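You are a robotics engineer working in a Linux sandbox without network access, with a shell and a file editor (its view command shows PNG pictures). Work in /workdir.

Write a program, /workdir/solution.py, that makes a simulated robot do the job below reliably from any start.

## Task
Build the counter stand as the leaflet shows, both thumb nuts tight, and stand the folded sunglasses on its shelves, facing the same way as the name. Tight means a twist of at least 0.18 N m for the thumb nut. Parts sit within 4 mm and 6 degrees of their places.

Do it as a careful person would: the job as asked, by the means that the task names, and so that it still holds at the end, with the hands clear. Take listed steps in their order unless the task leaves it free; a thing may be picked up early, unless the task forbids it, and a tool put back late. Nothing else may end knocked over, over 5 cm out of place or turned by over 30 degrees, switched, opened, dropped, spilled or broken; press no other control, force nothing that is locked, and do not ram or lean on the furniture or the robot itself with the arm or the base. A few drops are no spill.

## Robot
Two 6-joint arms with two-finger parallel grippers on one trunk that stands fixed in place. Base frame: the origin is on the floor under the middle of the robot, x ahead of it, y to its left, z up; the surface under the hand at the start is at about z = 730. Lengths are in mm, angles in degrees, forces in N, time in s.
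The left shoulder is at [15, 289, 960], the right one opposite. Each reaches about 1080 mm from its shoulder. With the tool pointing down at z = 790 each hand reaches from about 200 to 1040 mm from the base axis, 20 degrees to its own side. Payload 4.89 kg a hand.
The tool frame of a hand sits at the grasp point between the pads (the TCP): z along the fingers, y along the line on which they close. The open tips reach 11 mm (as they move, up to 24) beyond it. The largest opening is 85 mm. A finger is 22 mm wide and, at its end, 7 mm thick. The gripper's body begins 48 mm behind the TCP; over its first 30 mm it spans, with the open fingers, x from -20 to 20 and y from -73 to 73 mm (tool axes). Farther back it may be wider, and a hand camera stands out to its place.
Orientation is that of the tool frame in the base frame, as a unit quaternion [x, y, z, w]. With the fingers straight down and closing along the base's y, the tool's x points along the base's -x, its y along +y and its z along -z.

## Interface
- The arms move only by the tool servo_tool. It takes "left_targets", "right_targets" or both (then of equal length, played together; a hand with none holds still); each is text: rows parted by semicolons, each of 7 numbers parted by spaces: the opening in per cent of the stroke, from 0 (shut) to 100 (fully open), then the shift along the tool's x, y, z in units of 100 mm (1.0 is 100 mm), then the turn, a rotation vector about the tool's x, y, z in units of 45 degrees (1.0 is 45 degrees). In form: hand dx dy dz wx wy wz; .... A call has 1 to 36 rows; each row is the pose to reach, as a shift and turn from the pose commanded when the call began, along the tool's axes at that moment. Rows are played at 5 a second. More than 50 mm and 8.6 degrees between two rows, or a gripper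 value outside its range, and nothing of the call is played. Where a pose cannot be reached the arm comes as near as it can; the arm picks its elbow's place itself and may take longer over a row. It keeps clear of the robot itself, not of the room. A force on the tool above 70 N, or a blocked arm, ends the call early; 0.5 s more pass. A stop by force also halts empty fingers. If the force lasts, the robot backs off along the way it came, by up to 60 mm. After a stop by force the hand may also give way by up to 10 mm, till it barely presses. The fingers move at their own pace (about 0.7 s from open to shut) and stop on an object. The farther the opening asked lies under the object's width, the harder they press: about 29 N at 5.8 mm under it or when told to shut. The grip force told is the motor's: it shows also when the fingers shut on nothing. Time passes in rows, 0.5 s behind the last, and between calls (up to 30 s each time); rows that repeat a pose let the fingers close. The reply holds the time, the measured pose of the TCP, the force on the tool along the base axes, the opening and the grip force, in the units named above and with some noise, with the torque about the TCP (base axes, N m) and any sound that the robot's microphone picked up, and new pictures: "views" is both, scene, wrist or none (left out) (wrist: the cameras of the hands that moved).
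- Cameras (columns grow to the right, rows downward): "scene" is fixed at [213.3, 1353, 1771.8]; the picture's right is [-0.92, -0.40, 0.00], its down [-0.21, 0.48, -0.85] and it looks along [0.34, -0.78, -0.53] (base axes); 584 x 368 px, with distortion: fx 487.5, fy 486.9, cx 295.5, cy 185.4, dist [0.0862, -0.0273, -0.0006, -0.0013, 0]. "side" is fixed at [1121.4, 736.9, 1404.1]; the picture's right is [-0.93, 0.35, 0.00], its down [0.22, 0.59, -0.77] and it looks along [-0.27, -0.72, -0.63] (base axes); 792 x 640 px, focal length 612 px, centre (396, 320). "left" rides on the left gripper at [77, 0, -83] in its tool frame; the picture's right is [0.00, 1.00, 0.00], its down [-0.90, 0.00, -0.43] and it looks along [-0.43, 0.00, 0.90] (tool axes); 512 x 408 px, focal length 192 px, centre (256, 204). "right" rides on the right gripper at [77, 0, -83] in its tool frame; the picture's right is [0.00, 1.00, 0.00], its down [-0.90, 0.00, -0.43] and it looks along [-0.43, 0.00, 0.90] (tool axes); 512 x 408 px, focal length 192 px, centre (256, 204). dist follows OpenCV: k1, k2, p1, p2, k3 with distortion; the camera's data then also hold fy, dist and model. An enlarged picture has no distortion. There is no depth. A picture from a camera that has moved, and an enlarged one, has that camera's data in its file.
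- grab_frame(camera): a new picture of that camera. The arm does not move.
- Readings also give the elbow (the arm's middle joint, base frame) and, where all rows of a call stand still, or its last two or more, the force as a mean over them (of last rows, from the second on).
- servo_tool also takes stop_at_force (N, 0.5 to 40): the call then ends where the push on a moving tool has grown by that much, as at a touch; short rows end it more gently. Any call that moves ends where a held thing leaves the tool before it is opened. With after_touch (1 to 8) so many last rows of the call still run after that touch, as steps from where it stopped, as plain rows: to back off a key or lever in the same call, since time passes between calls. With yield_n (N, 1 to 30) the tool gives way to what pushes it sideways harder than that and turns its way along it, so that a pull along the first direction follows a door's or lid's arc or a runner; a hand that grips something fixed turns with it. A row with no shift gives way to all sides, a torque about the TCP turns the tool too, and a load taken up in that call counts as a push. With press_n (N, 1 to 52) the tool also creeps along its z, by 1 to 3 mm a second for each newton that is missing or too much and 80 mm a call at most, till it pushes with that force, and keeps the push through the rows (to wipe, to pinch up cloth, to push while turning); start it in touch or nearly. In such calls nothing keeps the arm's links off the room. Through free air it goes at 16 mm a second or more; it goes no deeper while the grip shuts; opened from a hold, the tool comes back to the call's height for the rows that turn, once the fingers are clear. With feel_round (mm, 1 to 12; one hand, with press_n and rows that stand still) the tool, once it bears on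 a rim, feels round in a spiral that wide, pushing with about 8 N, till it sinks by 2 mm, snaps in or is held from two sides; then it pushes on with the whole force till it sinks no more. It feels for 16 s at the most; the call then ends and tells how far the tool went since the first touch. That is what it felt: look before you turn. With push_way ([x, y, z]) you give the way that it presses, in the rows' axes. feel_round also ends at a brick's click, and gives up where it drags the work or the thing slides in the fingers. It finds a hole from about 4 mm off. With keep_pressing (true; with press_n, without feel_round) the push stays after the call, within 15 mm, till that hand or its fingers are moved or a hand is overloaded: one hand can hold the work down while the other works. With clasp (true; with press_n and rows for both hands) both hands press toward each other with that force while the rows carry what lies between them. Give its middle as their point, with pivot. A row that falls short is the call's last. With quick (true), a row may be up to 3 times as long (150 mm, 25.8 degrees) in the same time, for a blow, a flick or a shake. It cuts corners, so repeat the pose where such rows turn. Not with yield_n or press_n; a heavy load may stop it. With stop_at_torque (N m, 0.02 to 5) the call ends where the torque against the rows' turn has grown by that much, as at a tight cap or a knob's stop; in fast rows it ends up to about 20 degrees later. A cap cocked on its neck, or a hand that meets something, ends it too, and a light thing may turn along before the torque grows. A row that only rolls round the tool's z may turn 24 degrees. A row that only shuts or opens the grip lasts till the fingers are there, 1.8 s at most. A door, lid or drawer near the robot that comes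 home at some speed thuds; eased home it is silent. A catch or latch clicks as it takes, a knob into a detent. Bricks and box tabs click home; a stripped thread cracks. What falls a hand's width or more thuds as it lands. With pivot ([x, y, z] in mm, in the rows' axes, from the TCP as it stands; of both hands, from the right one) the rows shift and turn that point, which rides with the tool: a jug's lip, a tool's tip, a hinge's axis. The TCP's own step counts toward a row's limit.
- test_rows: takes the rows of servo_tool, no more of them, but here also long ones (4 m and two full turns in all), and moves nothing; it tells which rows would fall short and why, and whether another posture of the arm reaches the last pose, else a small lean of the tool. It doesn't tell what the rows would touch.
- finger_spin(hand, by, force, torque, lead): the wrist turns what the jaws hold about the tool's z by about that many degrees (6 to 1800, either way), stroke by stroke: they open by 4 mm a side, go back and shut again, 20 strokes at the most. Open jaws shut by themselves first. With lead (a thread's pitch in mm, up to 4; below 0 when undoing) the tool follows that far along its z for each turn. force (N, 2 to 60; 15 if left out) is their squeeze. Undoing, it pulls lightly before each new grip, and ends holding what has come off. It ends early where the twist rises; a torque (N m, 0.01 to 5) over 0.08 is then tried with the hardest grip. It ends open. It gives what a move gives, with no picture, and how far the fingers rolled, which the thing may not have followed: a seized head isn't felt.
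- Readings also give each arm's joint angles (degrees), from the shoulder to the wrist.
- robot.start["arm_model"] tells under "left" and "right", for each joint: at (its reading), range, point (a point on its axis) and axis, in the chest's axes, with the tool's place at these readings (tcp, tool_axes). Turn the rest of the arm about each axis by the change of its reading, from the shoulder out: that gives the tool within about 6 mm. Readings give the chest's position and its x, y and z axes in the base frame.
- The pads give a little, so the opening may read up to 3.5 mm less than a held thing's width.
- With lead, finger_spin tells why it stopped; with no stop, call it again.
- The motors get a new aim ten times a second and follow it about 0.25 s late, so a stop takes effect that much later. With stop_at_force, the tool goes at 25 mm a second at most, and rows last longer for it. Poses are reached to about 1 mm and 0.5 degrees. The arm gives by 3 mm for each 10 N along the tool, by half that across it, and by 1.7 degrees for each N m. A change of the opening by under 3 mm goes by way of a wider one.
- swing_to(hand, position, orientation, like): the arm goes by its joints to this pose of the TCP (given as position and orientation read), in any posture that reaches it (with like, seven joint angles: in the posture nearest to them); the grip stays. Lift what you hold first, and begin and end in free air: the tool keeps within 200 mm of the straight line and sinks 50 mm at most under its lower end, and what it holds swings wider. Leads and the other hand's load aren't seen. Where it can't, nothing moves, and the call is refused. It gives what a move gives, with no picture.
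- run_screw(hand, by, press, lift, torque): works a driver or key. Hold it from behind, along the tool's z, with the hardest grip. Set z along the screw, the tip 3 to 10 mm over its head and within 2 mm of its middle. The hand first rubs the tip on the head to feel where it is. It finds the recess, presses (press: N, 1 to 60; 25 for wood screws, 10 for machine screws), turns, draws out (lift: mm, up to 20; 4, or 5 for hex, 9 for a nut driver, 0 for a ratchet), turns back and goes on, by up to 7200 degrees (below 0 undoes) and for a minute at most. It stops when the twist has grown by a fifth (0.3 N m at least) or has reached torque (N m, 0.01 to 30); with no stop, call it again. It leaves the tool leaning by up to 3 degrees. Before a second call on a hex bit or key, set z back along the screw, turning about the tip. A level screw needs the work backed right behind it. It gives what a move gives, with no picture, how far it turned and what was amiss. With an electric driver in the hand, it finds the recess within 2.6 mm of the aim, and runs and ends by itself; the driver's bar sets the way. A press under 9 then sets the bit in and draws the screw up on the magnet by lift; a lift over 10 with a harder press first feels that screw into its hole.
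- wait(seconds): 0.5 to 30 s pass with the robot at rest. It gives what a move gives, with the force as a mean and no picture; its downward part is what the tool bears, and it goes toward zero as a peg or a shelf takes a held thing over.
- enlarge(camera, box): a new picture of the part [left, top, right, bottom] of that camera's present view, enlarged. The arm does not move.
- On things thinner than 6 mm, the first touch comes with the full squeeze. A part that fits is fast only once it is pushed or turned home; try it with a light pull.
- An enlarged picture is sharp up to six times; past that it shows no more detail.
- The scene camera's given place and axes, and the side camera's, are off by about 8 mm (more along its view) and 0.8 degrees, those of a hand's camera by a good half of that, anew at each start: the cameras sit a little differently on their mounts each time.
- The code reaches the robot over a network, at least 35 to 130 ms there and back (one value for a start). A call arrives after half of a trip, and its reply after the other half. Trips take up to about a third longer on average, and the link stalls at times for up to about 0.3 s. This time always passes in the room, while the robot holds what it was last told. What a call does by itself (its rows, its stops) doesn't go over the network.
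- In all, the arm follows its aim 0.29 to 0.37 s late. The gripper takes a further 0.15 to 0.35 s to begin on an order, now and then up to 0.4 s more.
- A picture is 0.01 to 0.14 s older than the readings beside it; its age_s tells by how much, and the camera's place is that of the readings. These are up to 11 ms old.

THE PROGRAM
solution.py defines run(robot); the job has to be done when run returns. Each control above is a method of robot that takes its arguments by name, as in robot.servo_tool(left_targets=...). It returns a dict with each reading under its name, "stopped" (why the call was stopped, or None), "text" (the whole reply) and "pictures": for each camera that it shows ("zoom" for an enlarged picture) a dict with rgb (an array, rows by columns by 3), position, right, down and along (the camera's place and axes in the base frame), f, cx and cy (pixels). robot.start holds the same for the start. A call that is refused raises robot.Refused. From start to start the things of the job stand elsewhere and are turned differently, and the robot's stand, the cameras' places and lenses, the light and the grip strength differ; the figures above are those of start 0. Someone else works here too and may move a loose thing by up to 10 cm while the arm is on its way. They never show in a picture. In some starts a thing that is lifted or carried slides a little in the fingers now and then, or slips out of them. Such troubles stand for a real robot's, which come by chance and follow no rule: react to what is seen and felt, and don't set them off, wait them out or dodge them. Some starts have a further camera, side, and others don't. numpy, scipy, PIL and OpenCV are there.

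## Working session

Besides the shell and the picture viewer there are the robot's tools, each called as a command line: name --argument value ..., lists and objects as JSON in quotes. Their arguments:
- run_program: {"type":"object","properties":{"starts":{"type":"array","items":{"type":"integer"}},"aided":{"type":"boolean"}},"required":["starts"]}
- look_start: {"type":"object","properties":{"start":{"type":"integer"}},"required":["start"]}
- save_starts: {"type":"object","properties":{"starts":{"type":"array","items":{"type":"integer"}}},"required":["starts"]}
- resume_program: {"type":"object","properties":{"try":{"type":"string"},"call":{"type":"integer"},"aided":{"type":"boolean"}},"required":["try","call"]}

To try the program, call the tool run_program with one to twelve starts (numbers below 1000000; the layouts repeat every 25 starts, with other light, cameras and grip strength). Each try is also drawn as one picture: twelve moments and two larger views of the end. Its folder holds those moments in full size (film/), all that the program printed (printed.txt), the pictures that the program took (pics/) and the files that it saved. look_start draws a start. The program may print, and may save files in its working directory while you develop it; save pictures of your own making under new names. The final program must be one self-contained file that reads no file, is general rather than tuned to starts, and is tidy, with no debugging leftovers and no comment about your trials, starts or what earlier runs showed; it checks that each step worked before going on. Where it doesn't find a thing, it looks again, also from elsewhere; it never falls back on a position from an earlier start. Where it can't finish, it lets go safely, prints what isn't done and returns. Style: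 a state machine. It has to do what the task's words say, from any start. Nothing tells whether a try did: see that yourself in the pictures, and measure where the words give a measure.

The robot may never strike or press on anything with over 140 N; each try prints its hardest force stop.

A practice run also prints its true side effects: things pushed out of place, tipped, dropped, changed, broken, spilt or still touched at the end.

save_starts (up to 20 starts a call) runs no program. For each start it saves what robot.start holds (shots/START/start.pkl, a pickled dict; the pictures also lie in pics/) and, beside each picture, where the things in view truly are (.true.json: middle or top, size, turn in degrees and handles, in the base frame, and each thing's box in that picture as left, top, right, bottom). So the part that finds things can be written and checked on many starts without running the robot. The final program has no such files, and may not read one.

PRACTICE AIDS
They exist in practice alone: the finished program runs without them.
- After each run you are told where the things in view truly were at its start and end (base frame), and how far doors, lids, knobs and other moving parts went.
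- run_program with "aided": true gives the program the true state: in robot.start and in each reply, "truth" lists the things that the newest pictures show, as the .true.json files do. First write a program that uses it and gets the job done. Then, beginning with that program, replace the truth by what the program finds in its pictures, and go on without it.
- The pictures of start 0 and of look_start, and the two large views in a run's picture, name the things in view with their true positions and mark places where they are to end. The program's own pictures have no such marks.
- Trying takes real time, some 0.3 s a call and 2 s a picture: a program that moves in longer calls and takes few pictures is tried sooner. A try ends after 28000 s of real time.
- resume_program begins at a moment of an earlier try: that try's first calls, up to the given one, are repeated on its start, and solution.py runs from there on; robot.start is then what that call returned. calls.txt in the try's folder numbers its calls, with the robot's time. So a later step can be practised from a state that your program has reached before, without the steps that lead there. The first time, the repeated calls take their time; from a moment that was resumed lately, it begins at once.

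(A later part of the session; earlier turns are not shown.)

```bash
cd /workdir && wc -l src/*.py && cat src/f_cell.py
```

```text
   153 src/a_geometry.py
   120 src/b_arm.py
   390 src/c_parts.py
   625 src/d_vision.py
   362 src/e_plan.py
   289 src/f_cell.py
   384 src/g_job.py
  2323 total
# ---------------------------------------------------------------------------- the robot in its cell

STRAIGHT_DOWN = about(Y, 180)
FIRM_HOLD_DOUBT = np.array([4, 0.5, 3, 0.4, 5, 0.4])
SOFT_HOLD_DOUBT = np.array([4, 1, 3, 1.2, 5, 1.2])
JAMMED_HOLD_DOUBT = np.array([12, 3, 9, 10, 15, 10])
SLID_HOLD_DOUBT = np.array([25, 3, 25, 10, 25, 10])
HONEYCOMB = frame(sorted(((1.7 * i + 0.85 * j, 1.47 * j, 0) for i, j in itertools.product(range(-2, 3), repeat=2)
                          if abs(i + j) < 3), key=length))


class Cell(Scene):
    """The robot among the things, and its basic moves. `setbacks` are the plans that failed in the present step."""

    def __init__(self, robot):
        super().__init__()
        self.robot = robot
        self.arms = [Arm("left", robot.start), Arm("right", robot.start)]
        self.at_rest = True
        self.setbacks = []

    def other(self, arm):
        return self.arms[arm is self.arms[0]]

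    def obstacles(self, *without):
        room = [box((self.table_front - 10, 1600), 1200, (0, self.table)), TRUNK]
        return np.concatenate([room] + [thing.hull for thing in self.things if thing not in without])

    def free_spots(self, thing, count=120):
        """Poses on the table at which the thing can be put down with room round it."""
        grid = [(x, y, self.table) for x in range(520, 900, 30) for y in range(-560, 560, 30)
                if self.inland((x, y)) > 40]
        poses = frame(grid)[:, None] @ about(Z, np.arange(0, 360, 20)) @ frame(-thing.shape.middle * (1, 1, 0))
        poses = poses.reshape(-1, 4, 4)
        bounds = box(*zip(thing.shape.corners.min(0), thing.shape.corners.max(0)))
        room = clearance(poses[:, None] @ bounds, self.obstacles(thing)[2:], 70)
        mixing = np.random.default_rng(0).uniform(0, 20, len(poses))
        order = np.argsort(0.05 * np.abs(poses[:, 0, 3] - 740) + mixing - room)
        return poses[order[room[order] > 20][:count]]

    def free_air(self, thing, tilts):
        """Poses for the thing in free air between the arms, and which of them lie beyond the table's edge."""
        places = [(x, y, self.table + z) for x, z in ((560, 230), (690, 180), (690, 300)) for y in (-120, 0, 120)]
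        poses = (frame(places)[:, None] @ about(Z, np.arange(0, 360, 20))).reshape(-1, 1, 4, 4)
        poses = (poses @ tilts @ frame(-thing.shape.middle)).reshape(-1, 4, 4)
        poses = poses[clearance(poses[:, None] @ thing.shape.hull, self.obstacles(thing), 50) >= 50]
        return poses, np.array([self.inland(place) < 0 for place in carry(poses, thing.shape.middle[None])[:, 0]])

    def call(self, control, **arguments):
        reply = getattr(self.robot, control)(**arguments)
        self.at_rest, widths = control != "servo_tool", [arm.width for arm in self.arms]
        for arm in self.arms:
            if f"{arm.name}_position" in reply:
                arm.read(reply)
        for arm, width in zip(self.arms, widths):
            if arm.load:
                arm.load.pose = arm.tool @ inv(arm.hold)
                if not arm.holding:
                    raise Trouble(f"the {arm.load.name} slipped out of the hand")
                if abs(arm.width - arm.grip.width) > abs(width - arm.grip.width) + 4:
                    arm.follow_slide()
                    raise Trouble(f"the {arm.load.name} has slid in the hand")
        return reply

    def play(self, arm, tools, opening=None, **options):
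        """Plays tool frames as rows. Tells why the arm stopped early, if it did."""
        if opening is not None:
            arm.opening = opening
        while len(tools):
            steps = inv(arm.command) @ tools
            wide = np.nonzero(length(turn_of(steps)) > 160)[0]
            count = min([36, len(tools), *wide[:1]])
            rows = np.column_stack([np.full(count, arm.opening / STROKE * 100),
                                    place_of(steps[:count]) / 100, turn_of(steps[:count]) / 45])
            text = "; ".join(" ".join(f"{value:.6f}" for value in row) for row in rows)
            stopped = self.call("servo_tool", **{f"{arm.name}_targets": text}, **options)["stopped"]
            if stopped or "press_n" in options:
                arm.command = arm.tool
                return stopped
            arm.command, tools = tools[count - 1], tools[count:]
        return None

    def glide(self, arm, tool, step=25.0, **options):
        """A straight move."""
        distance, angle = apart(arm.command, tool)
        count = int(max(distance / step, angle / 6)) + 1
        return self.play(arm, blend(arm.command, tool, np.arange(1, count + 1) / count), **options)

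    def press(self, arm, tools, force):
        """Plays tool frames while pushing straight down."""
        self.play(arm, tools, press_n=force, push_way=(-arm.command[2, :3]).tolist())

    def set_fingers(self, arm, opening):
        self.play(arm, arm.command[None], opening)

    def settle(self, arm, tool, within=0.4, tries=4):
        """Goes to a tool frame close by in free air, and trims the pose till it reads right."""
        for _ in range(tries):
            arm.command = blend(arm.command, arm.tool, 0.7)
            if self.glide(arm, tool, 12, stop_at_force=15):
                raise Trouble(f"the {arm.name} hand met something")
            if close(arm.tool, tool, within, 0.7 * within):
                break

    def travel(self, arm, tool, opening=None):
        """Takes the arm, and what it holds, through free air to a tool frame."""
        if not close(arm.tool, arm.command, 3, 0.8):
            arm.command = arm.tool
        (start, goal), (_, margin) = arm.solve(np.array([arm.command, tool]))
        if margin < -3:
            raise NoWay(f"the {arm.name} arm can't reach the pose")
        hand = [hand_boxes(round(arm.width))]
        if arm.load:
            hand.append(inv(arm.hold) @ arm.load.shape.hull)
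        if opening is not None and abs(opening - arm.width) > 1:
            hand.append(hand_boxes(opening))
        obstacles = np.concatenate([self.obstacles(arm.load), grown(self.other(arm).body(), 5)])
        path, room = route(arm, start, goal, np.concatenate(hand), obstacles, self.table, self.table_front + 140)
        tools = arm.links(path)[0]
        distance, angle = apart(tools[:-1], tools[1:])
        if arm.load:
            room = np.minimum(room, length(place_of(tools) - place_of(tool)) / 4)
        pace = np.clip(np.minimum(room[:-1], room[1:]) / 30, 0.3, 1)
        effort = np.r_[0, np.cumsum(np.maximum(distance / 46, angle / 8) / pace + 1e-6)]
        marks = np.linspace(0, effort[-1], int(effort[-1]) + 2)[int(close(tools[0], arm.command, 1, 0.2)):]
        rows = arm.links(np.column_stack([np.interp(marks, effort, joint) for joint in path.T]))[0]
        stopped = self.play(arm, np.concatenate([rows, [tool]]), opening)
        if not stopped and not close(arm.tool, tool, 6, 3):
            self.call("wait", seconds=1)
        missed = apart(arm.tool, tool)[0]
        arm.command = blend(arm.command, arm.tool, 0.6 if missed < 6 else 1)
        if stopped or missed > 12:
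            raise Trouble(f"the {arm.name} arm did not arrive")

    def park(self, *arms):
        for arm in arms:
            home = frame((arm.base[0] + 380, arm.base[1] + 60 * arm.side, self.table + 330)) @ STRAIGHT_DOWN
            if not arm.load and not close(arm.tool, home, 20, 10):
                self.travel(arm, home, STROKE)

    def look(self, arm, points, margin=0.12):
        """A picture of the arm's camera, enlarged to what it takes to show the points."""
        if not self.at_rest:
            self.call("wait", seconds=0.5)
        local = carry(inv(arm.tool @ CAMERA_MOUNT), points)
        pixels = np.clip(FOCAL * local[:, :2] / np.maximum(local[:, 2:], 1) + FRAME_SIZE / 2, 0, FRAME_SIZE)
        share = np.clip((np.ptp(pixels, axis=0) / FRAME_SIZE).max() * (1 + 2 * margin), 1 / 6, 1)
        half = FRAME_SIZE * share / 2
        middle = np.clip((pixels.min(0) + pixels.max(0)) / 2, half, FRAME_SIZE - half)
        reply = self.call("enlarge", camera=arm.name, box=[round(v) for v in (*(middle - half), *(middle + half))])
        screens = np.concatenate([arm.body()[6:-3], self.other(arm).body()])
        return Picture(reply["pictures"]["zoom"], arm, screens)

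    def observe(self, arm, points, slants, distances, prefer=None, avoid=()):
        """Takes the arm's empty hand to where its camera sees the points. Tells whether it got there."""
        obstacles = np.concatenate([self.obstacles(), self.other(arm).body(), *avoid])
        screens = np.concatenate([self.other(arm).body(), self.solids()])
        for tool in viewpoints(arm, points.mean(0), points, obstacles, screens, slants, distances, prefer)[:40:8]:
            try:
                self.travel(arm, tool, STROKE)
                return True
            except NoWay:
                continue
        return False

    def view(self, points, slants, distances, prefer=None):
        """Pictures of the points from each free hand that can get a view of them."""
        pictures = []
        for arm in self.arms:
            if not arm.load and self.observe(arm, points, slants, distances, prefer):
                pictures.append(self.look(arm, points))
                self.park(arm)
        return pictures

    def show(self, arm, inward):
        """Holds the load with one of its faces, given by its inward normal, turned toward the other arm."""
        poses, beyond = self.free_air(arm.load, TILTS)
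        costs = visit_costs(arm, poses, [arm.grip], self.obstacles(arm.load), 0)[:, 0] + 3 * beyond
        costs -= 4 * poses[:, :3, :3] @ inward @ (0.5, 0.7 * arm.side, -0.5)
        if np.isfinite(costs).any():
            self.travel(arm, poses[costs.argmin()] @ arm.hold)

    def sweep(self, aside):
        """Pictures of the whole table, from places that lie `aside` of the usual ones."""
        pictures = []
        for arm, lanes in zip(self.arms, ((330, 60), (-480, -200))):
            for y, (x, pitch) in itertools.product(() if arm.load else lanes, ((700, 26), (760, 53))):
                camera = frame((x - abs(aside) / 2, y + aside, self.table + 470)) @ about(Y, 180 - pitch) @ about(Z, 90)
                try:
                    self.travel(arm, camera @ inv(CAMERA_MOUNT), STROKE)
                except NoWay:
                    continue
                pictures.append(self.look(arm, carry(camera, np.array([(-72, -97, 100), (72, 17, 100)])), 0))
            self.park(arm)
        return pictures

    def close_in(self, arm, tool):
        """Brings the open fingers round a thing."""
        self.settle(arm, tool @ along(Z, -STAND_OFF), 1.5, 1)
        self.settle(arm, tool @ along(Z, -26), 0.7, 3)
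        if self.glide(arm, tool, stop_at_force=8) and not close(arm.tool, tool, 3, 3):
            raise Trouble(f"the {arm.name} hand met something")

    def clasp(self, arm, thing, grip):
        """Shuts the fingers on a thing; on sunglasses only lightly."""
        for opening in np.arange(grip.width - 2, 5, -3.1) if "glasses" in thing.name else [0]:
            self.set_fingers(arm, opening)
            if arm.squeeze > 7:
                break
        if not arm.holding or not -6 < arm.width - grip.width < max(6, grip.slant / 3):
            raise Trouble(f"the fingers did not find the {thing.name}")
        miss = place_of(inv(thing.pose @ grip.taken().tool) @ arm.tool) * (1, 0, 1)
        arm.load, arm.grip, arm.hold = thing, replace(grip, skew=frame()), grip.tool @ frame(miss)

    def let_go(self, arm):
        arm.load = None
        self.set_fingers(arm, arm.grip.opening(releasing=True))
        self.glide(arm, arm.command @ along(Z, -STAND_OFF), 20)

    def measure_hold(self, arm, pictures):
        """Measures how the held thing sits between the fingers."""
        thing, tool = arm.load, next(picture.tool for picture in pictures if picture.arm is arm)
        shape, soft = HELD_MIRROR if thing.shape is MIRROR else thing.shape, "glasses" in thing.name
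        usual, jammed = SOFT_HOLD_DOUBT if soft else FIRM_HOLD_DOUBT, arm.width > arm.grip.width + 1.2 and not soft

        def fitted(doubt):
            return self.measure(Guess(shape, tool @ inv(arm.hold), tool @ along(Z, 8), doubt), pictures, thing)

        fits = [fitted(usual), fitted(JAMMED_HOLD_DOUBT if jammed else usual * (3, 1, 3, 1, 3, 1))]
        if max(fit.agreement for fit in fits) < 0.12:
            fits.append(fitted(SLID_HOLD_DOUBT))
        best = fits[np.argmax([fit.agreement - handicap for fit, handicap in zip(fits, (0, 0.05, 0.15))])]
        if best.agreement > 0.05:
            arm.hold = inv(best.pose) @ tool
            thing.pose = arm.tool @ inv(arm.hold)

    def hover(self, arm, pose, entry, spot):
        """Holds the load over a pose that it is to enter, and looks at it and at the spot with both cameras."""
        thing, observer = arm.load, self.other(arm)
        self.travel(arm, along(Z, entry + HOVER) @ pose @ arm.hold)
        points = np.concatenate([thing.corners, spot + 14 * CUBE])
        ways = pose @ arm.hold @ along(Z, [0, -STAND_OFF])
        room = arm.boxes(arm.solve(ways)[0], hand_boxes(arm.grip.opening()))
        across = 0.65 if thing.shape is NUT else 1
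        self.observe(observer, points, (62, 50, 75), 200 + thing.shape.radius + np.array([0, 90, 200]),
                     lambda rays, _: 2 * np.abs(across - np.abs(unit(rays * (1, 1, 0)) @ arm.tool[:3, 1])), room)
        pictures = [self.look(hand, points) for hand in self.arms]
        self.measure_hold(arm, pictures)
        return pictures

    def lower(self, arm, mouth, seat, entry, slack, force):
        """Lowers the load along the mouth's axis, and on to its seat. Tells whether it came within `slack` of that."""
        def height():
            return arm.load.pose[2, 3] - seat[2, 3]

        self.settle(arm, along(Z, entry + 4) @ mouth @ arm.hold)
        stopped = self.glide(arm, along(Z, max(entry - 16, -7)) @ mouth @ arm.hold, 2, stop_at_force=force)
        if not stopped and entry > 9:
            self.glide(arm, along(Z, -7) @ seat @ arm.hold, 4, stop_at_force=force)
        before = np.inf
        while slack < height() < before - 3:
            before = height()
            self.press(arm, np.array([arm.command] * 6), force + 3)
        if height() <= slack:
            return True
        self.glide(arm, along(Z, entry + 5 - height()) @ arm.command, 12)
        return False

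    def insert(self, arm, mouth, seat, entry, slack):
        """Lowers the load into its seat. Where it catches on the rim, it is lifted and tried a little aside."""
        if not any(self.lower(arm, aside @ mouth, seat, entry, slack, 5) for aside in HONEYCOMB):
            raise Trouble(f"the {arm.load.name} does not go into its place")

    def lay(self, arm, pose, slack):
        """Lowers the load till it stands on what is under it, a little to the front or back if it catches."""
        if not any(self.lower(arm, place, place, 6, slack, 2.5) for place in pose @ along(Y, [0, -1.3, -2.6, 1.5])):
            raise Trouble(f"the {arm.load.name} does not go down to its place")

    def set_down(self, arm, pose, entry=0):
        self.park(self.other(arm))
        self.hover(arm, pose, entry, place_of(pose))
        if entry:
            self.insert(arm, pose, pose, entry, 7)
        else:
            self.lay(arm, pose, 7)
        self.let_go(arm)
        self.park(self.other(arm))
```

```bash
cd /workdir && cat src/g_job.py | head -420
```

```text
# ---------------------------------------------------------------------------- the job

SNUG, TIGHT = 0.1, 0.26
ROUNDS = 24


class Job(Cell):
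    """The state machine: each state does its work and returns the next one."""

    def __init__(self, robot):
        super().__init__(robot)
        self.done, self.tight, self.first_pictures = {}, [], []
        self.step = self.thing = self.plan = self.origin = self.last_seen = None
        self.rounds = 0

    def work(self):
        """Runs the states. Trouble, a refused call or any other fault leads to recovery."""
        state = self.survey
        while state:
            try:
                state = state()
            except Exception as trouble:
                print(f"{state.__name__}: {trouble}")
                self.rounds += 1
                self.setbacks += [self.plan] * bool(self.plan)
                state = self.recover if self.rounds < ROUNDS else self.give_up

    @property
    def holder(self):
        return next((arm for arm in self.arms if arm.load), None)

    def seat(self, step):
        return self.foot.pose @ step.seat

    def seated(self, thing):
        """The thing as it would be in the present step's seat."""
        return Thing(thing.name, self.seat(self.step), self.foot, self.step.entry + 5)

    def sits(self, thing, step, height=3):
        misses = inv(self.seat(step)) @ thing.pose @ thing.shape.turns
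        x, y, z = place_of(misses[0])
        square = length(turn_of(misses)).min() < (15 if thing.shape is NUT else 7)
        return np.hypot(x, y) < 6 and abs(z) < height and square

    def survey(self):
        """Finds the table and everything on it."""
        self.things, self.first_pictures = [], []
        pictures = self.first_pictures
        for arm in self.arms:
            self.find_pads(self.look(arm, carry(arm.tool, PADS.corners)))
        for aside in (0, 70, -70):
            pictures += self.sweep(aside)
            self.find_table(pictures)
            if self.calibrate(pictures):
                for name in SHAPES:
                    self.discover(name, pictures, fallen=aside < 0 and bool(SHAPES[name].grips))
                if not any(self.lacking(step.name) for step in STEPS):
                    break
        if not self.named("foot"):
            raise Trouble("the foot is not to be seen")
        return self.align_cameras

    def align_cameras(self):
        """Takes close pictures of the foot from all sides, to learn how the hand cameras are mounted."""
        points, pictures = carry(self.foot.pose, FOOT.corners * (0.8, 1, 1)), self.first_pictures
        for arm in self.arms:
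            tools = [STRAIGHT_DOWN]
            for slants, distance in [((10, 0, 20), 230)] + 2 * [((40, 30), 260), ((25, 10), 170)]:
                def novel(_, options):
                    return -np.minimum(apart(options[:, None], np.array(tools))[1].min(1), 100) / 40

                if self.observe(arm, points, slants, (distance, distance + 60), novel):
                    pictures.append(self.look(arm, points))
                    tools.append(arm.tool)
            self.park(arm)
        if not self.calibrate(pictures):
            raise Trouble("the pictures of the foot do not agree")
        self.step, self.first_pictures = STEPS[0], []
        return self.choose

    def choose(self):
        """Goes on to the first open step, and plans the way of its part."""
        for self.step in (step for step in STEPS if step not in self.done):
            things = [thing for thing in self.named(self.step.name) if thing not in self.done.values()]
            things = [thing for thing in things if thing.carrier is self.foot] or things
            if not things:
                return self.give_up
            first = things[0]
            if self.sits(first, self.step) and not first.unsure and (first.shape is not NUT or first in self.tight):
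                self.done[self.step], self.rounds, self.setbacks = first, 0, []
                continue
            if first.shape is BOARD and first.unsure:
                self.thing = first
                return self.identify
            plans = {Planner(self, thing, self.step).from_table(): thing for thing in things}
            self.plan = best_of(plans)
            self.rounds += 1 if self.plan else ROUNDS // 3
            if self.rounds >= ROUNDS:
                return self.give_up
            self.thing = plans[self.plan]
            if not self.plan:
                return self.miss(self.thing, "is out of reach where it was seen")
            return self.slide if self.plan.action == "slide" else self.approach
        return self.inspect

    def identify(self):
        """Looks at the part from one side after another, till its marks tell which way round it is."""
        thing, holder, turns = self.thing, self.holder, FLIPS[self.thing.name]
        marks, votes, likely = MARKS[thing.name], np.zeros(len(turns)), np.ones(len(turns), bool)
        self.park(*self.arms)
        for distance in (260, 200, 260, 340, 200):
            if holder:
                self.show(holder, turns[votes.argmax(), :3, :3] @ marks[0].inward)
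            faces = np.concatenate([(thing.pose @ turns[likely])[:, :3, :3] @ mark.inward for mark in marks])
            pictures = self.view(thing.corners, (55, 45, 65), distance + np.array([0, 100, 220]),
                                 lambda rays, _: 4 * (1 - (rays @ faces.T).max(1)))
            if holder:
                pictures.append(self.look(holder, thing.corners))
                self.measure_hold(holder, pictures)
            elif not self.relocate(thing, pictures):
                return self.miss(thing)
            votes += [self.markings(thing, pose, pictures) for pose in thing.pose @ turns]
            likely = votes > votes.max() - 0.3
            if likely.sum() == 1:
                turn = turns[likely][0]
                thing.pose, thing.unsure = thing.pose @ turn, False
                if holder:
                    holder.turn_load(turn)
                    self.origin.pose = self.origin.pose @ turn
                return self.carry_on if holder else self.choose
        raise Trouble(f"it can't be made out which way round the {thing.name} is")

    def approach(self):
        """Brings the open hand before the part and looks whether it is still there."""
        arm, grip, thing = self.plan.arm, self.plan.grip, self.thing
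        self.park(self.other(arm))
        self.travel(arm, thing.pose @ grip.taken().tool @ along(Z, -STAND_OFF), grip.opening())
        planned = thing.pose
        if not self.relocate(thing, [self.look(arm, np.concatenate([thing.corners, place_of(planned) + 35 * CUBE]))]):
            return self.miss(thing)
        if thing.shape is NUT:
            thing.pose = frame(place_of(thing.pose) - place_of(planned)) @ planned
        return self.take if close(thing.pose, planned, 7, 5) else self.choose

    def slide(self):
        """Slides the mirror, which lies too flat to be gripped, with the finger tips pressed on it."""
        arm, press, thing = self.plan.arm, self.plan.grip, self.thing
        start, goal = (face @ press.tool for face in (upper_face(thing.pose), self.plan.pose))
        self.park(self.other(arm))
        self.travel(arm, start @ along(Z, -STAND_OFF), press.width)
        self.settle(arm, start @ along(Z, -30), 1.5, 1)
        if self.glide(arm, start @ along(Z, 5), 4, stop_at_force=5):
            goal[2, 3] = arm.command[2, 3]
            self.press(arm, blend(arm.command, goal, np.clip(np.arange(-2, 34) / 32, 0, 1)), 10)
            thing.pose = self.plan.pose @ MIRROR_LYING
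        self.glide(arm, arm.command @ along(Z, -STAND_OFF))
        self.last_seen = place_of(upper_face(thing.pose))
        return self.search

    def take(self):
        """Grips the part and lifts it free."""
        arm, grip, thing = self.plan.arm, self.plan.grip, self.thing
        self.close_in(arm, thing.pose @ grip.taken().tool)
        fit = self.measure(self.expected(thing, 2), [self.look(arm, thing.corners, 0.3)], thing)
        if fit.sight > 0.25 and (fit.agreement < 0.05 or apart(fit.pose, thing.pose)[0] > 5):
            raise Trouble(f"the {thing.name} is no longer between the fingers")
        if thing.shape is NUT and self.sits(thing, self.step, 9):
            arm.grip = grip
            return self.tighten
        self.origin = replace(thing)
        self.clasp(arm, thing, grip)
        thing.carrier, thing.rise = None, Thing.rise
        self.glide(arm, along(Z, self.origin.rise) @ arm.command, 10)
        return self.carry_on

    def carry_on(self):
        """Plans the way on for the part as it is held."""
        arm = self.holder
        if self.thing.unsure:
            return self.identify
        self.park(self.other(arm))
        self.plan = Planner(self, self.thing, self.step).onward({arm: ([arm.grip], np.zeros(1))})
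        if not self.plan:
            return self.put_back
        return {"seat": self.mount, "put down": self.put_down, "hand over": self.hand_over}[self.plan.action]

    def put_down(self):
        """Lays the part where a hand can take it afresh."""
        self.set_down(self.holder, self.plan.pose)
        self.thing.pose = self.plan.pose
        return self.choose

    def put_back(self):
        """Returns the part to where it was taken from or, if that is out of reach, to the block or a free spot."""
        arm, thing = self.holder, self.thing

        def cost(place):
            return visit_costs(arm, place.pose[None], [arm.grip], self.obstacles(thing), place.rise, True)[0, 0]

        homes = [self.origin] + [part for block in self.named("block") for part in stowed(block, block.pose)]
        homes = [home for home in homes if home.name == thing.name and cost(home) < np.inf]
        spots = [self.origin] + [Thing(thing.name, pose) for pose in self.free_spots(thing)]
        place = homes[0] if homes else min(spots, key=cost)
        self.set_down(arm, place.pose, place.rise - 5 if place.carrier else 0)
        thing.move_to(place)
        return self.choose

    def hand_over(self):
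        """Passes the part to the other hand."""
        giver, grip, thing = self.holder, self.plan.next_grip, self.thing
        taker = self.other(giver)
        self.travel(giver, self.plan.pose @ giver.hold)
        self.travel(taker, thing.pose @ grip.tool @ along(Z, -STAND_OFF), grip.opening())
        self.measure_hold(giver, [self.look(arm, thing.corners) for arm in self.arms])
        self.close_in(taker, thing.pose @ grip.tool)
        self.clasp(taker, thing, grip)
        self.let_go(giver)
        self.rounds += 1
        return self.carry_on if self.rounds < ROUNDS else self.give_up

    def mount(self):
        """Aims the part at what it goes on, and lowers it into its seat."""
        arm, step, thing, seat = self.holder, self.step, self.thing, self.seat(self.step)
        offset = inv(seat) @ self.plan.pose
        drop = offset[2, 3]
        arm.turn_load(about(Z, -turn_of(offset)[2]))
        pictures = self.hover(arm, along(Z, drop) @ seat, step.entry - drop, place_of(seat) + step.entry * Z)
        if not close(arm.hold, arm.grip.tool, 9, 8):
            raise Trouble(f"the {thing.name} has shifted in the hand")
        mouth = self.measure_mouth(pictures)
        if "glasses" in thing.name:
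            self.lay(arm, frame(place_of(seat - mouth) / 2) @ mouth, 3)
        elif thing.shape is NUT:
            self.insert(arm, mouth, mouth, step.entry, 8)
            return self.tighten
        elif drop:
            self.insert(arm, along(Z, drop + 7) @ mouth, along(Z, drop + 7) @ seat, step.entry - drop - 7, 2)
        else:
            self.insert(arm, mouth, seat if step.supports else mouth, step.entry, 2.5)
        return self.release

    def measure_mouth(self, pictures):
        """The present step's seat, put where the parts that it goes on are seen to stand."""
        step, seat, shifts = self.step, self.seat(self.step), []
        for support, nominal in ([(self.done[STEPS[number]], self.seat(STEPS[number])) for number in step.supports]
                                 or [(self.foot, self.foot.pose)]):
            guess = Guess(support.shape, nominal, nominal @ along(Z, 14), np.array([1, 1, 0.5, 1.5, 1.5, 1.5]))
            if support.shape is FOOT:
                guess = Guess(FOOT, nominal, seat, np.array([1.5, 1.5, 0.5, 0, 0, 0.3]))
            fit = self.measure(guess, pictures, support)
            if fit.sight > 0.2 and fit.agreement < 0 and fit.quality < 0.4:
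                self.last_seen = place_of(seat)
                raise Trouble(f"the {support.name} is not in its place")
            shifts.append(fit.pose @ inv(nominal))
        left, right = (carry(shift @ seat, np.array([(x, 0, step.entry)]))[0]
                       for shift, x in ((shifts[0], -62), (shifts[-1], 62)))
        x = unit((right - left) * (1, 1, 0))
        mouth = frame_of_axes((left + right) / 2 - step.entry * Z, x, np.cross(Z, x), Z)
        if step.name == "nut":
            mouth = self.measure(Guess(STUD, mouth, mouth, np.array([1.5, 1.5, 0.3, 0, 0, 0])), pictures).pose
        return mouth

    def tighten(self):
        """Turns the nut stroke by stroke: lightly till it is snug, then slowly with the full grip."""
        arm = self.plan.arm
        arm.load, grip, seat = None, arm.grip, self.seat(self.step)
        axis = seat @ about(Z, turn_of(inv(seat) @ arm.tool @ inv(grip.tool))[2])
        obstacles = np.concatenate([self.obstacles(self.thing), self.other(arm).body()])
        first, last = stroke_range(arm, axis @ along(Z, 1), grip, obstacles)

        def swing(end, pace, sink, **options):
            start = turn_of(inv(axis) @ arm.command @ inv(grip.tool))[2]
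            shares = np.linspace(0, 1, int(abs(end - start) / pace) + 2)[1:]
            poses = axis @ along(Z, 2 - sink * shares) @ about(Z, start + shares * (end - start))
            return self.play(arm, poses @ grip.tool, **options)

        stops = 0
        for turned in range(0, 4500, first - last):
            self.set_fingers(arm, grip.opening(releasing=True))
            swing(first, 22, 0, quick=True)
            firm = stops or turned > 2800
            self.set_fingers(arm, 0 if firm else grip.width - 3.5)
            if not arm.holding or abs(arm.width - grip.width) > 4:
                raise Trouble("the nut is not on its post")
            stopped = (swing(last, 3, 1, stop_at_torque=TIGHT) if firm else
                       swing(last, 20, 1.5, quick=True, stop_at_torque=SNUG))
            stops = stops + 1 if stopped else 0
            if stops == 3:
                self.tight.append(self.thing)
                return self.release
        self.thing.move_to(self.seated(self.thing))
        raise Trouble("the nut does not come tight")

    def release(self):
        """Lets go, and looks whether the part sits in its place."""
        arm, thing = self.plan.arm, self.thing
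        thing.move_to(self.seated(thing))
        self.let_go(arm)
        found = self.relocate(thing, [self.look(hand, thing.corners, 0.25) for hand in self.arms])
        self.park(self.other(arm))
        return self.choose if found else self.miss(thing)

    def inspect(self):
        """Looks the finished stand over."""
        self.park(*self.arms)
        corners = np.concatenate([thing.corners for thing in self.done.values()])
        pictures = self.view(corners, (45, 55, 35), (360, 440, 520))
        for step, thing in self.done.items():
            fit = self.measure(self.expected(thing, 2), pictures, thing)
            if thing.shape is not MIRROR and fit.sight > 0.5 and not fit.plausible:
                self.step = step
                return self.miss(self.done.pop(step))
        print("The stand is built and the sunglasses stand on it.")
        return None

    def miss(self, thing, finding="is not where it was expected"):
        print(f"the {thing.name} {finding}")
        self.thing, self.last_seen = thing, place_of(thing.pose)
        return self.search

    def search(self):
        """Looks for a missing part round the place where it was last seen, then all over the table."""
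        thing = self.thing
        self.park(*self.arms)
        ring = (*self.last_seen[:2], self.table + 30) + CUBE * (140, 140, 30)
        pictures = self.view(ring, (20, 35, 5, 50), (360, 440, 520))
        for aside, enough in ((None, 0.35), (0, FOUND), (70, 0)):
            if aside is not None:
                pictures += self.sweep(aside)
            for base in self.named("foot") + self.named("block"):
                fit = self.measure(self.expected(base, 1), pictures, base)
                if fit.sight > 0.3 and fit.agreement < 0.1 and fit.quality < 0.4:
                    self.relocate(base, pictures)
            if self.holder:
                self.last_seen = None
                return self.carry_on
            if self.relocate(thing, pictures, fallen=True):
                nearer = self.view(thing.corners, (35, 20, 50), 170 + thing.shape.radius + np.array([0, 80, 160]))
                if self.relocate(thing, nearer + pictures[:2], fallen=True) > enough:
                    self.last_seen = None
                    return self.choose
        return self.give_up

    def recover(self):
        """Draws the empty hands back after trouble, and takes the work up again."""
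        for arm in self.arms:
            arm.command = arm.tool
        for arm in self.arms:
            dropped = arm.load and not arm.holding
            if dropped:
                thing, arm.load, self.last_seen = arm.load, None, place_of(arm.load.pose)
                places = [self.origin, self.seated(thing)]
                thing.move_to(min(places, key=lambda place: length((place_of(place.pose) - self.last_seen)[:2])))
            elif arm.load:
                arm.grip = replace(arm.grip, tool=arm.hold)
            others = np.concatenate([self.obstacles(), self.other(arm).body()])
            if dropped or not arm.load and clearance(arm.body(), others) < 25:
                self.set_fingers(arm, max(arm.opening, min(arm.width + RELEASE_SLACK, STROKE)))
                self.glide(arm, arm.command @ along(Z, -STAND_OFF), stop_at_force=15)
        if not self.step:
            return self.survey
        if self.last_seen is not None:
            return self.search
        if not self.holder:
            return self.choose
        return self.carry_on if len(self.setbacks) % 3 else self.put_back

    def give_up(self):
        """Puts back what is held, clears the hands and tells what is left undone."""
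        for _ in range(3):
            try:
                self.recover()
                if self.holder:
                    self.put_back()
                self.park(*self.arms)
                break
            except Exception as trouble:
                print(f"give_up: {trouble}")
        print("Not done:", ", ".join(step.name for step in STEPS if step not in self.done) or "the last check")
        return None


def run(robot):
    Job(robot).work()
```

```bash
cd /workdir && cat src/b_arm.py dev/log.py; ls; ls runs 2>/dev/null | tail -5; grep -rh "leant" --include=*.txt . 2>/dev/null | cut -c1-260 | head -20
```

```text
# ---------------------------------------------------------------------------- the arms

UPPER_ARM, FOREARM, WRIST_OFFSET, WRIST_LINK, HAND_LENGTH = 425.0, 392.0, 134.0, 100.0, 242.0
JOINT_LOW = np.array([-120, -70, 12, -55, 18, -170])
JOINT_HIGH = np.array([120, 105, 155, 262, 162, 170])
STROKE = 85.0
TABLE_HEIGHT = 730.0
CAMERA_MOUNT = frame_of_axes((77, 0, -83), Y, (-0.9027, 0, -0.4303), (-0.4303, 0, 0.9027))
TRUNK = box((-150, 150), 520, (0, 820))


def finger_reach(opening):
    """How far the finger tips stand beyond the TCP."""
    return np.sqrt(57.15 ** 2 - (opening / 2 - 5.5) ** 2) - 32.85


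@functools.cache
def gripper_boxes(opening):
    """The gripper in the tool frame; the two pads come first."""
    y, tip = opening / 2, finger_reach(opening)
    knuckle = (57 + 0.07 * opening, -63 - 0.28 * opening)
    finger = np.array([box(11, (y, y + 7), (tip - 38, tip)),
                       bar((y + 7, tip - 24), (y + 24, tip - 51), 13, 5),
                       box(14, (y + 1, y + 30), (tip - 57, tip - 40)),
                       bar((y + 25, tip - 51), knuckle, 14, 7),
                       bar((13, -77), (y + 7, tip - 46), 20, 6)])
    fingers = np.stack([finger, about(Z, 180) @ finger], 1).reshape(-1, 4, 4)
    body = [box(20, 63, (-92, -62)), box(31, 36, (-80, -60)), box(38, 42, (-150, -78)),
            box((-56, -30), 18, (-124, -84)), box((37, 75), 8, (-130, -102)), CAMERA_MOUNT @ box(15, 15, (-30, -3))]
    return np.concatenate([fingers, body])


class Arm:
    """One arm: its kinematics, its readings and the pose that it was last told.

    `load` is the thing in its hand, `grip` the grip meant for it and `hold` the tool's frame as seen in the thing's.
    `errors` are the shift and turn of its camera on the mount.
    """

    def __init__(self, name, start):
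        self.name = name
        self.side = 1 if name == "left" else -1
        chest = np.round(start["chest position"])
        self.base = chest + start["arm_model"][name]["point"][0]
        self.errors = np.zeros(6)
        self.table_tone = np.zeros(3, np.float32)
        self.landmarks = []
        self.load = self.grip = self.hold = None
        self.read(start)
        self.command = self.tool
        self.opening = STROKE

    def read(self, reply):
        def value(key):
            return np.array(reply[f"{self.name}_{key}"], float)

        self.tool = frame(value("position"), np.degrees(Rotation.from_quat(value("orientation")).as_rotvec()))
        self.joints = np.delete(value("joint angles"), 2)
        self.width, self.squeeze = float(value("gripper_width")), float(value("finger_force"))
        self.force, self.torque = value("force"), value("torque")

    @property
    def holding(self):
        return self.width > 1.5 and self.squeeze > 2.5

    def turn_load(self, turn):
        """Takes the load to be turned within its own outline."""
        self.hold, self.grip = inv(turn) @ self.hold, replace(self.grip, tool=inv(turn) @ self.grip.tool)

    def follow_slide(self):
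        """Takes the load to have slid to a grip near by that is as wide as the fingers now stand, if there is one."""
        for grip in self.load.shape.grips:
            if abs(grip.width - self.width) < 2 and close(grip.tool, self.hold, 45, 8):
                self.grip, self.hold = grip, grip.tool
                return

    def solve(self, tools):
        """Joint angles for tool frames, and their distance from the limits (below zero: out of reach)."""
        x, z = tools[..., :3, 0], tools[..., :3, 2]
        wrist = place_of(tools) - HAND_LENGTH * z - self.base
        radius = np.maximum(length(wrist[..., :2]), WRIST_OFFSET + 1)
        heading = np.arctan2(wrist[..., 1], wrist[..., 0]) + self.side * np.arcsin(WRIST_OFFSET / radius)
        ahead = np.stack([np.cos(heading), np.sin(heading), 0 * heading], -1)
        bend = np.arccos(np.clip(-self.side * (z * np.cross(Z, ahead)).sum(-1), -1, 1))
        pitch = np.arctan2(-z[..., 2], (z * ahead).sum(-1))
        link = np.sin(pitch)[..., None] * ahead + np.cos(pitch)[..., None] * Z
        rest = wrist - WRIST_LINK * link
        out, up = (rest * ahead).sum(-1), rest[..., 2]
        cosine = (out ** 2 + up ** 2 - UPPER_ARM ** 2 - FOREARM ** 2) / (2 * UPPER_ARM * FOREARM)
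        elbow = np.arccos(np.clip(cosine, -1, 1))
        shoulder = np.arctan2(out, up) - np.arctan2(FOREARM * np.sin(elbow), UPPER_ARM + FOREARM * np.cos(elbow))
        roll = np.arctan2(self.side * (np.cross(link, x) * z).sum(-1), -(link * x).sum(-1))
        joints = np.degrees(np.stack([-self.side * heading, shoulder, elbow,
                                      shoulder + elbow + np.pi / 2 - pitch, bend, roll], -1))
        return joints, np.minimum(joints - JOINT_LOW, JOINT_HIGH - joints).min(-1)

    def links(self, joints):
        """The tool frames for joint angles, and the boxes of the arm's links."""
        q, s = np.moveaxis(joints, -1, 0), self.side
        upper = frame(self.base) @ about(Z, -s * q[0]) @ about(Y, q[1])
        fore = upper @ along(Z, UPPER_ARM) @ about(Y, q[2])
        wrist = fore @ along(Z, FOREARM) @ about(Y, 90 - q[3])
        hand = wrist @ frame((0, -s * WRIST_OFFSET, WRIST_LINK)) @ about(Z, s * (q[4] - 90)) @ about(Y, 90)
        tools = hand @ about(Z, -s * q[5]) @ along(Z, HAND_LENGTH)
        inward = along(Y, -s * WRIST_OFFSET)
        boxes = [upper @ inward @ box(62, 68, (-60, UPPER_ARM + 60)), fore @ box(62, 68, 62),
                 fore @ box(64, 64, (0, FOREARM + 56)), wrist @ box(46, 75, 46),
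                 wrist @ inward @ box(44, 52, (-62, 60)), hand @ box(44, 44, (-62, 95))]
        return tools, np.stack(boxes, -3)

    def boxes(self, joints, hand_boxes):
        """The boxes of the arm's links and of what rides on its tool frame."""
        tools, links = self.links(joints)
        return np.concatenate([links, tools[..., None, :, :] @ hand_boxes], -3)

    def body(self):
        """The boxes of the arm and its gripper as they stand."""
        return self.boxes(self.solve(self.tool)[0], gripper_boxes(min(round(self.width), STROKE)))



import pickle,time,traceback,builtins,sys
np.set_printoptions(precision=1,suppress=True,linewidth=190)
NM={'concrete foot':'foot','drilled block':'block','grooved upright':'upright','long maple post':'long post','short maple post':'short post','mirror panel':'mirror','name board':'board','small shelf':'shelf','thumb nut':'nut','sample sunglasses':'glasses'}
NAME={id(v):k for k,v in SHAPES.items()}; NAME[id(STUD)]='stud'; NAME[id(PADS)]='pads'; NAME[id(HELD_MIRROR)]='mirror'
class Dev(Job):
    truth=[]; cases=[]; pics={}; t=0; state=''; notes=[]; quiet=False
    def work(self):
        for n in 'survey align_cameras choose identify approach slide take carry_on put_down put_back hand_over mount tighten release inspect search recover give_up'.split():
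            def wrap(f,n=n):
                def g():
                    self.state=n; c0=time.process_time()
                    if n not in('choose','carry_on'): print('%4.0f %s %s'%(self.t,n.upper(),self.step.name if self.step else ''))
                    if n in('put_back','slide','search','recover','give_up'): self.notes.append('%.0f %s %s'%(self.t,n,self.step.name if self.step else ''))
                    try: return f()
                    except (Trouble,self.robot.Refused) as e: self.notes.append('%.0f %s: %s'%(self.t,n,str(e)[:90])); raise
                    except Exception: self.notes.append('BUG '+traceback.format_exc()[-500:]); raise
                    finally:
                        p=self.plan
                        if n in('choose','carry_on') and p: print('     plan',self.step.name,p.arm.name,p.action,'%.1f'%p.cost,'spot',p.grip.spot,'w',p.grip.width,'skew %.0f'%length(turn_of(p.grip.skew)),'lean %.0f'%np.degrees(np.arccos(np.clip(-p.grip.tool[2,2],-1,1))),'cpu %.0f'%(time.process_time()-c0))
                        if n in('survey','align_cameras'): print('     cam',[a.errors.round(2).tolist() for a in self.arms],'foot',[t.pose[:3,3] for t in self.named('foot')],len(self.things))
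                g.__name__=n; return g
            setattr(self,n,wrap(getattr(self,n)))
        super().work()
    def call(self,control,**a):
        R=self.robot; me=self
        class P:
            Refused=R.Refused
            def __getattr__(s,k):
                def f(**a):
                    r=getattr(R,k)(**a); me.t=r.get('t',me.t)
                    if k=='servo_tool': me.last=r['text']
                    if r.get('pictures') and r.get('truth') is not None: me.truth=[t for t in r['truth'] if t['name'] in NM]
                    h='left' if 'left_targets' in a else 'right'
                    snd=[l for l in r['text'].split('\n') if 'heard' in l]
                    if snd: me.notes.append('%.0f %s %s'%(me.t,me.state,snd[0]))
                    if r.get('stopped') or snd or 'press_n' in a or (me.state=='tighten' and 'stop_at_torque' in a):
                        A=me.arms[h=='right']; z=''
                        if me.step and me.state in('mount','tighten') and A.hold is not None:
                            T=frame(r[h+'_position'],np.degrees(Rotation.from_quat(r[h+'_orientation']).as_rotvec())); d=inv(me.seat(me.step))@T@inv(A.hold if A.load else A.grip.tool); z='at %s %.0f'%(place_of(d),turn_of(d)[2])
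                        print('       >',(r.get('stopped') or '-').split('hand): ')[-1][:48],*snd,z,'F',np.array(r[h+'_force']),'tz',r[h+'_torque'][2],'w',r[h+'_gripper_width'],r[h+'_finger_force'],{k:v for k,v in a.items() if k.startswith(('stop','press'))})
                    return r
                return f
        self.robot=P()
        try: return super().call(control,**a)
        finally: self.robot=R
    def look(self,arm,points,margin=.12):
        p=super().look(arm,points,margin); p.n=len(self.pics); p.truth=self.truth
        self.pics[p.n]=dict(png=cv2.imencode('.png',p.rgb)[1],arm=arm.name,screens=p.screens,mount=p.tool@CAMERA_MOUNT,focal=p.focal,centre=p.centre,truth=self.truth,t=self.t,new=True)
        return p
    def travel(self,arm,tool,opening=None):
        try: super().travel(arm,tool,opening)
        except Trouble as e:
            if 'arrive' in str(e): print('     ARRIVE',apart(arm.tool,tool),arm.joints,arm.solve(tool)[0],[l for l in self.last.split('\n') if not l.startswith(('left_','right_','chest'))])
            raise
    def clasp(self,arm,thing,grip):
        try: super().clasp(arm,thing,grip)
        finally: print('     clasp w',arm.width,arm.squeeze,'F',arm.force)
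    def vs(self,shape,pose,pictures):
        n=NAME[id(shape)].replace('orange ','').replace('white ',''); c=[t for p in pictures for t in p.truth if NM[t['name']]==n]
        if not c: return ''
        mid=carry(pose,(shape.middle*(1,n!='glasses',1))[None])[0]; t=min(c[::-1],key=lambda t:round(length(t['centre']-mid),1))
        return '| true %s yaw %.0f tilt %d'%((t['centre']-mid),(t['yaw']-np.degrees(np.arctan2(pose[1,0],pose[0,0]))+180)%360-180,t['tilt'])
    def keep(self,kind,shape,pictures,without,fit,**kw):
        self.cases.append(dict(kind=kind,state=self.state,t=self.t,shape=NAME[id(shape)],pics=[p.n for p in pictures],things=[(t.name,t.pose.copy(),t in without) for t in self.things],
            cams={a.name:(a.errors.copy(),a.table_tone) for a in self.arms},outline=self.table_outline,fit=dict(fit.__dict__),**kw))
        return '     #%d %s %s q%.2f a%.2f s%.2f'%(len(self.cases)-1,kind,NAME[id(shape)],fit.quality,fit.agreement,fit.sight)
    def measure(self,guess,pictures,*without):
        f=super().measure(guess,pictures,*without); d=inv(guess.pivot)@f.pose@inv(guess.pose)@guess.pivot
        s=self.keep('measure',guess.shape,pictures,without,f,guess=(guess.pose,guess.pivot,guess.doubt))
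        if self.state not in('survey','align_cameras'): print(s,'shift',place_of(d),turn_of(d),self.vs(guess.shape,f.pose,pictures))
        return f
    def find(self,shape,pictures,*without,**kw):
        f=super().find(shape,pictures,*without,**kw); print(self.keep('find',shape,pictures,without,f,**kw),'at',place_of(f.pose),'up',f.pose[2,:3],self.vs(shape,f.pose,pictures)); return f
    def calibrate(self,pictures):
        ok=super().calibrate(pictures)
        if not self.named('foot'): print('     no foot'); return ok
        self.keep('calibrate',FOOT,pictures,[],Fit(self.foot.pose)); print('     calibrated',ok,self.vs(FOOT,self.foot.pose,pictures)); return ok
    def markings(self,*a):
        v=super().markings(*a); print('     markings %.2f'%v); return v
def run(robot):
    j=Dev(robot)
    try: j.work()
    except Exception: print(traceback.format_exc()[-1500:])
    pickle.dump((j.cases,j.pics),open('cases.pkl','wb'))
    import resource
    print(' '*2500+'\nt=%.0f done %d/12 rss %d cpu %.0f'%(j.t,len(j.done),resource.getrusage(0).ru_maxrss/1024,time.process_time()),*j.notes[:22],sep='\n')
build.sh
dev
pics
runs
shots
solution.py
src
start0
summ.py
summ.txt
031_start447
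031_start448
032_start445
033_start445
034_start445
1 1.1 21 ['the left forearm leant on something, up to 10 N'] skeleton [409.3  65.5  65.5 139.3 199.5] boxes [342.7 333.8   3.4  11.7  67.4 124.7]
2 0.55 30 ['the left forearm leant on something, up to 11 N'] skeleton [411.4  74.   37.2  47.8  77.3] boxes [317.8 340.5  10.6 -12.4  -4.4  27. ]
2 1 21 ['the left forearm leant on something, up to 30 N'] skeleton [431.5 131.8  46.7  46.7 121.3] boxes [331.5 346.5  69.9  46.9  -8.4  60.7]
3 0.5 29 ['the left forearm leant on something, up to 13 N'] skeleton [460.3 139.4  49.7  35.5  58.5] boxes [369.5 378.5  71.9  48.9  -8.9  -0.3]
3 1 22 ['the left wrist leant on something, up to 11 N'] skeleton [506.8 165.5 103.3  46.5  36.7] boxes [425.8 425.8  90.9  65.3  31.   -8.7]
the left forearm leant on something, up to 28 N
['t: 363.3', 'left_position: [1005.7, 90.4, 775.4]', 'left_orientation: [0.302, 0.935, -0.052, 0.178]', 'left_force: [-0.4, 0.0, 0.1]', 'left_torque: [-0.01, -0.01, -0.01]', 'left_gripper_width: 53.8', 'left_finger_force: 0.1', 'left_joint angles: [9.3, 84.0, 
['t: 365.8', 'left_position: [997.3, 97.6, 799.3]', 'left_orientation: [0.302, 0.935, -0.053, 0.178]', 'left_force: [0.5, 0.4, 0.0]', 'left_torque: [0.01, 0.0, 0.01]', 'left_gripper_width: 53.8', 'left_finger_force: 0.1', 'left_joint angles: [9.0, 77.5, 0.0, 2
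```

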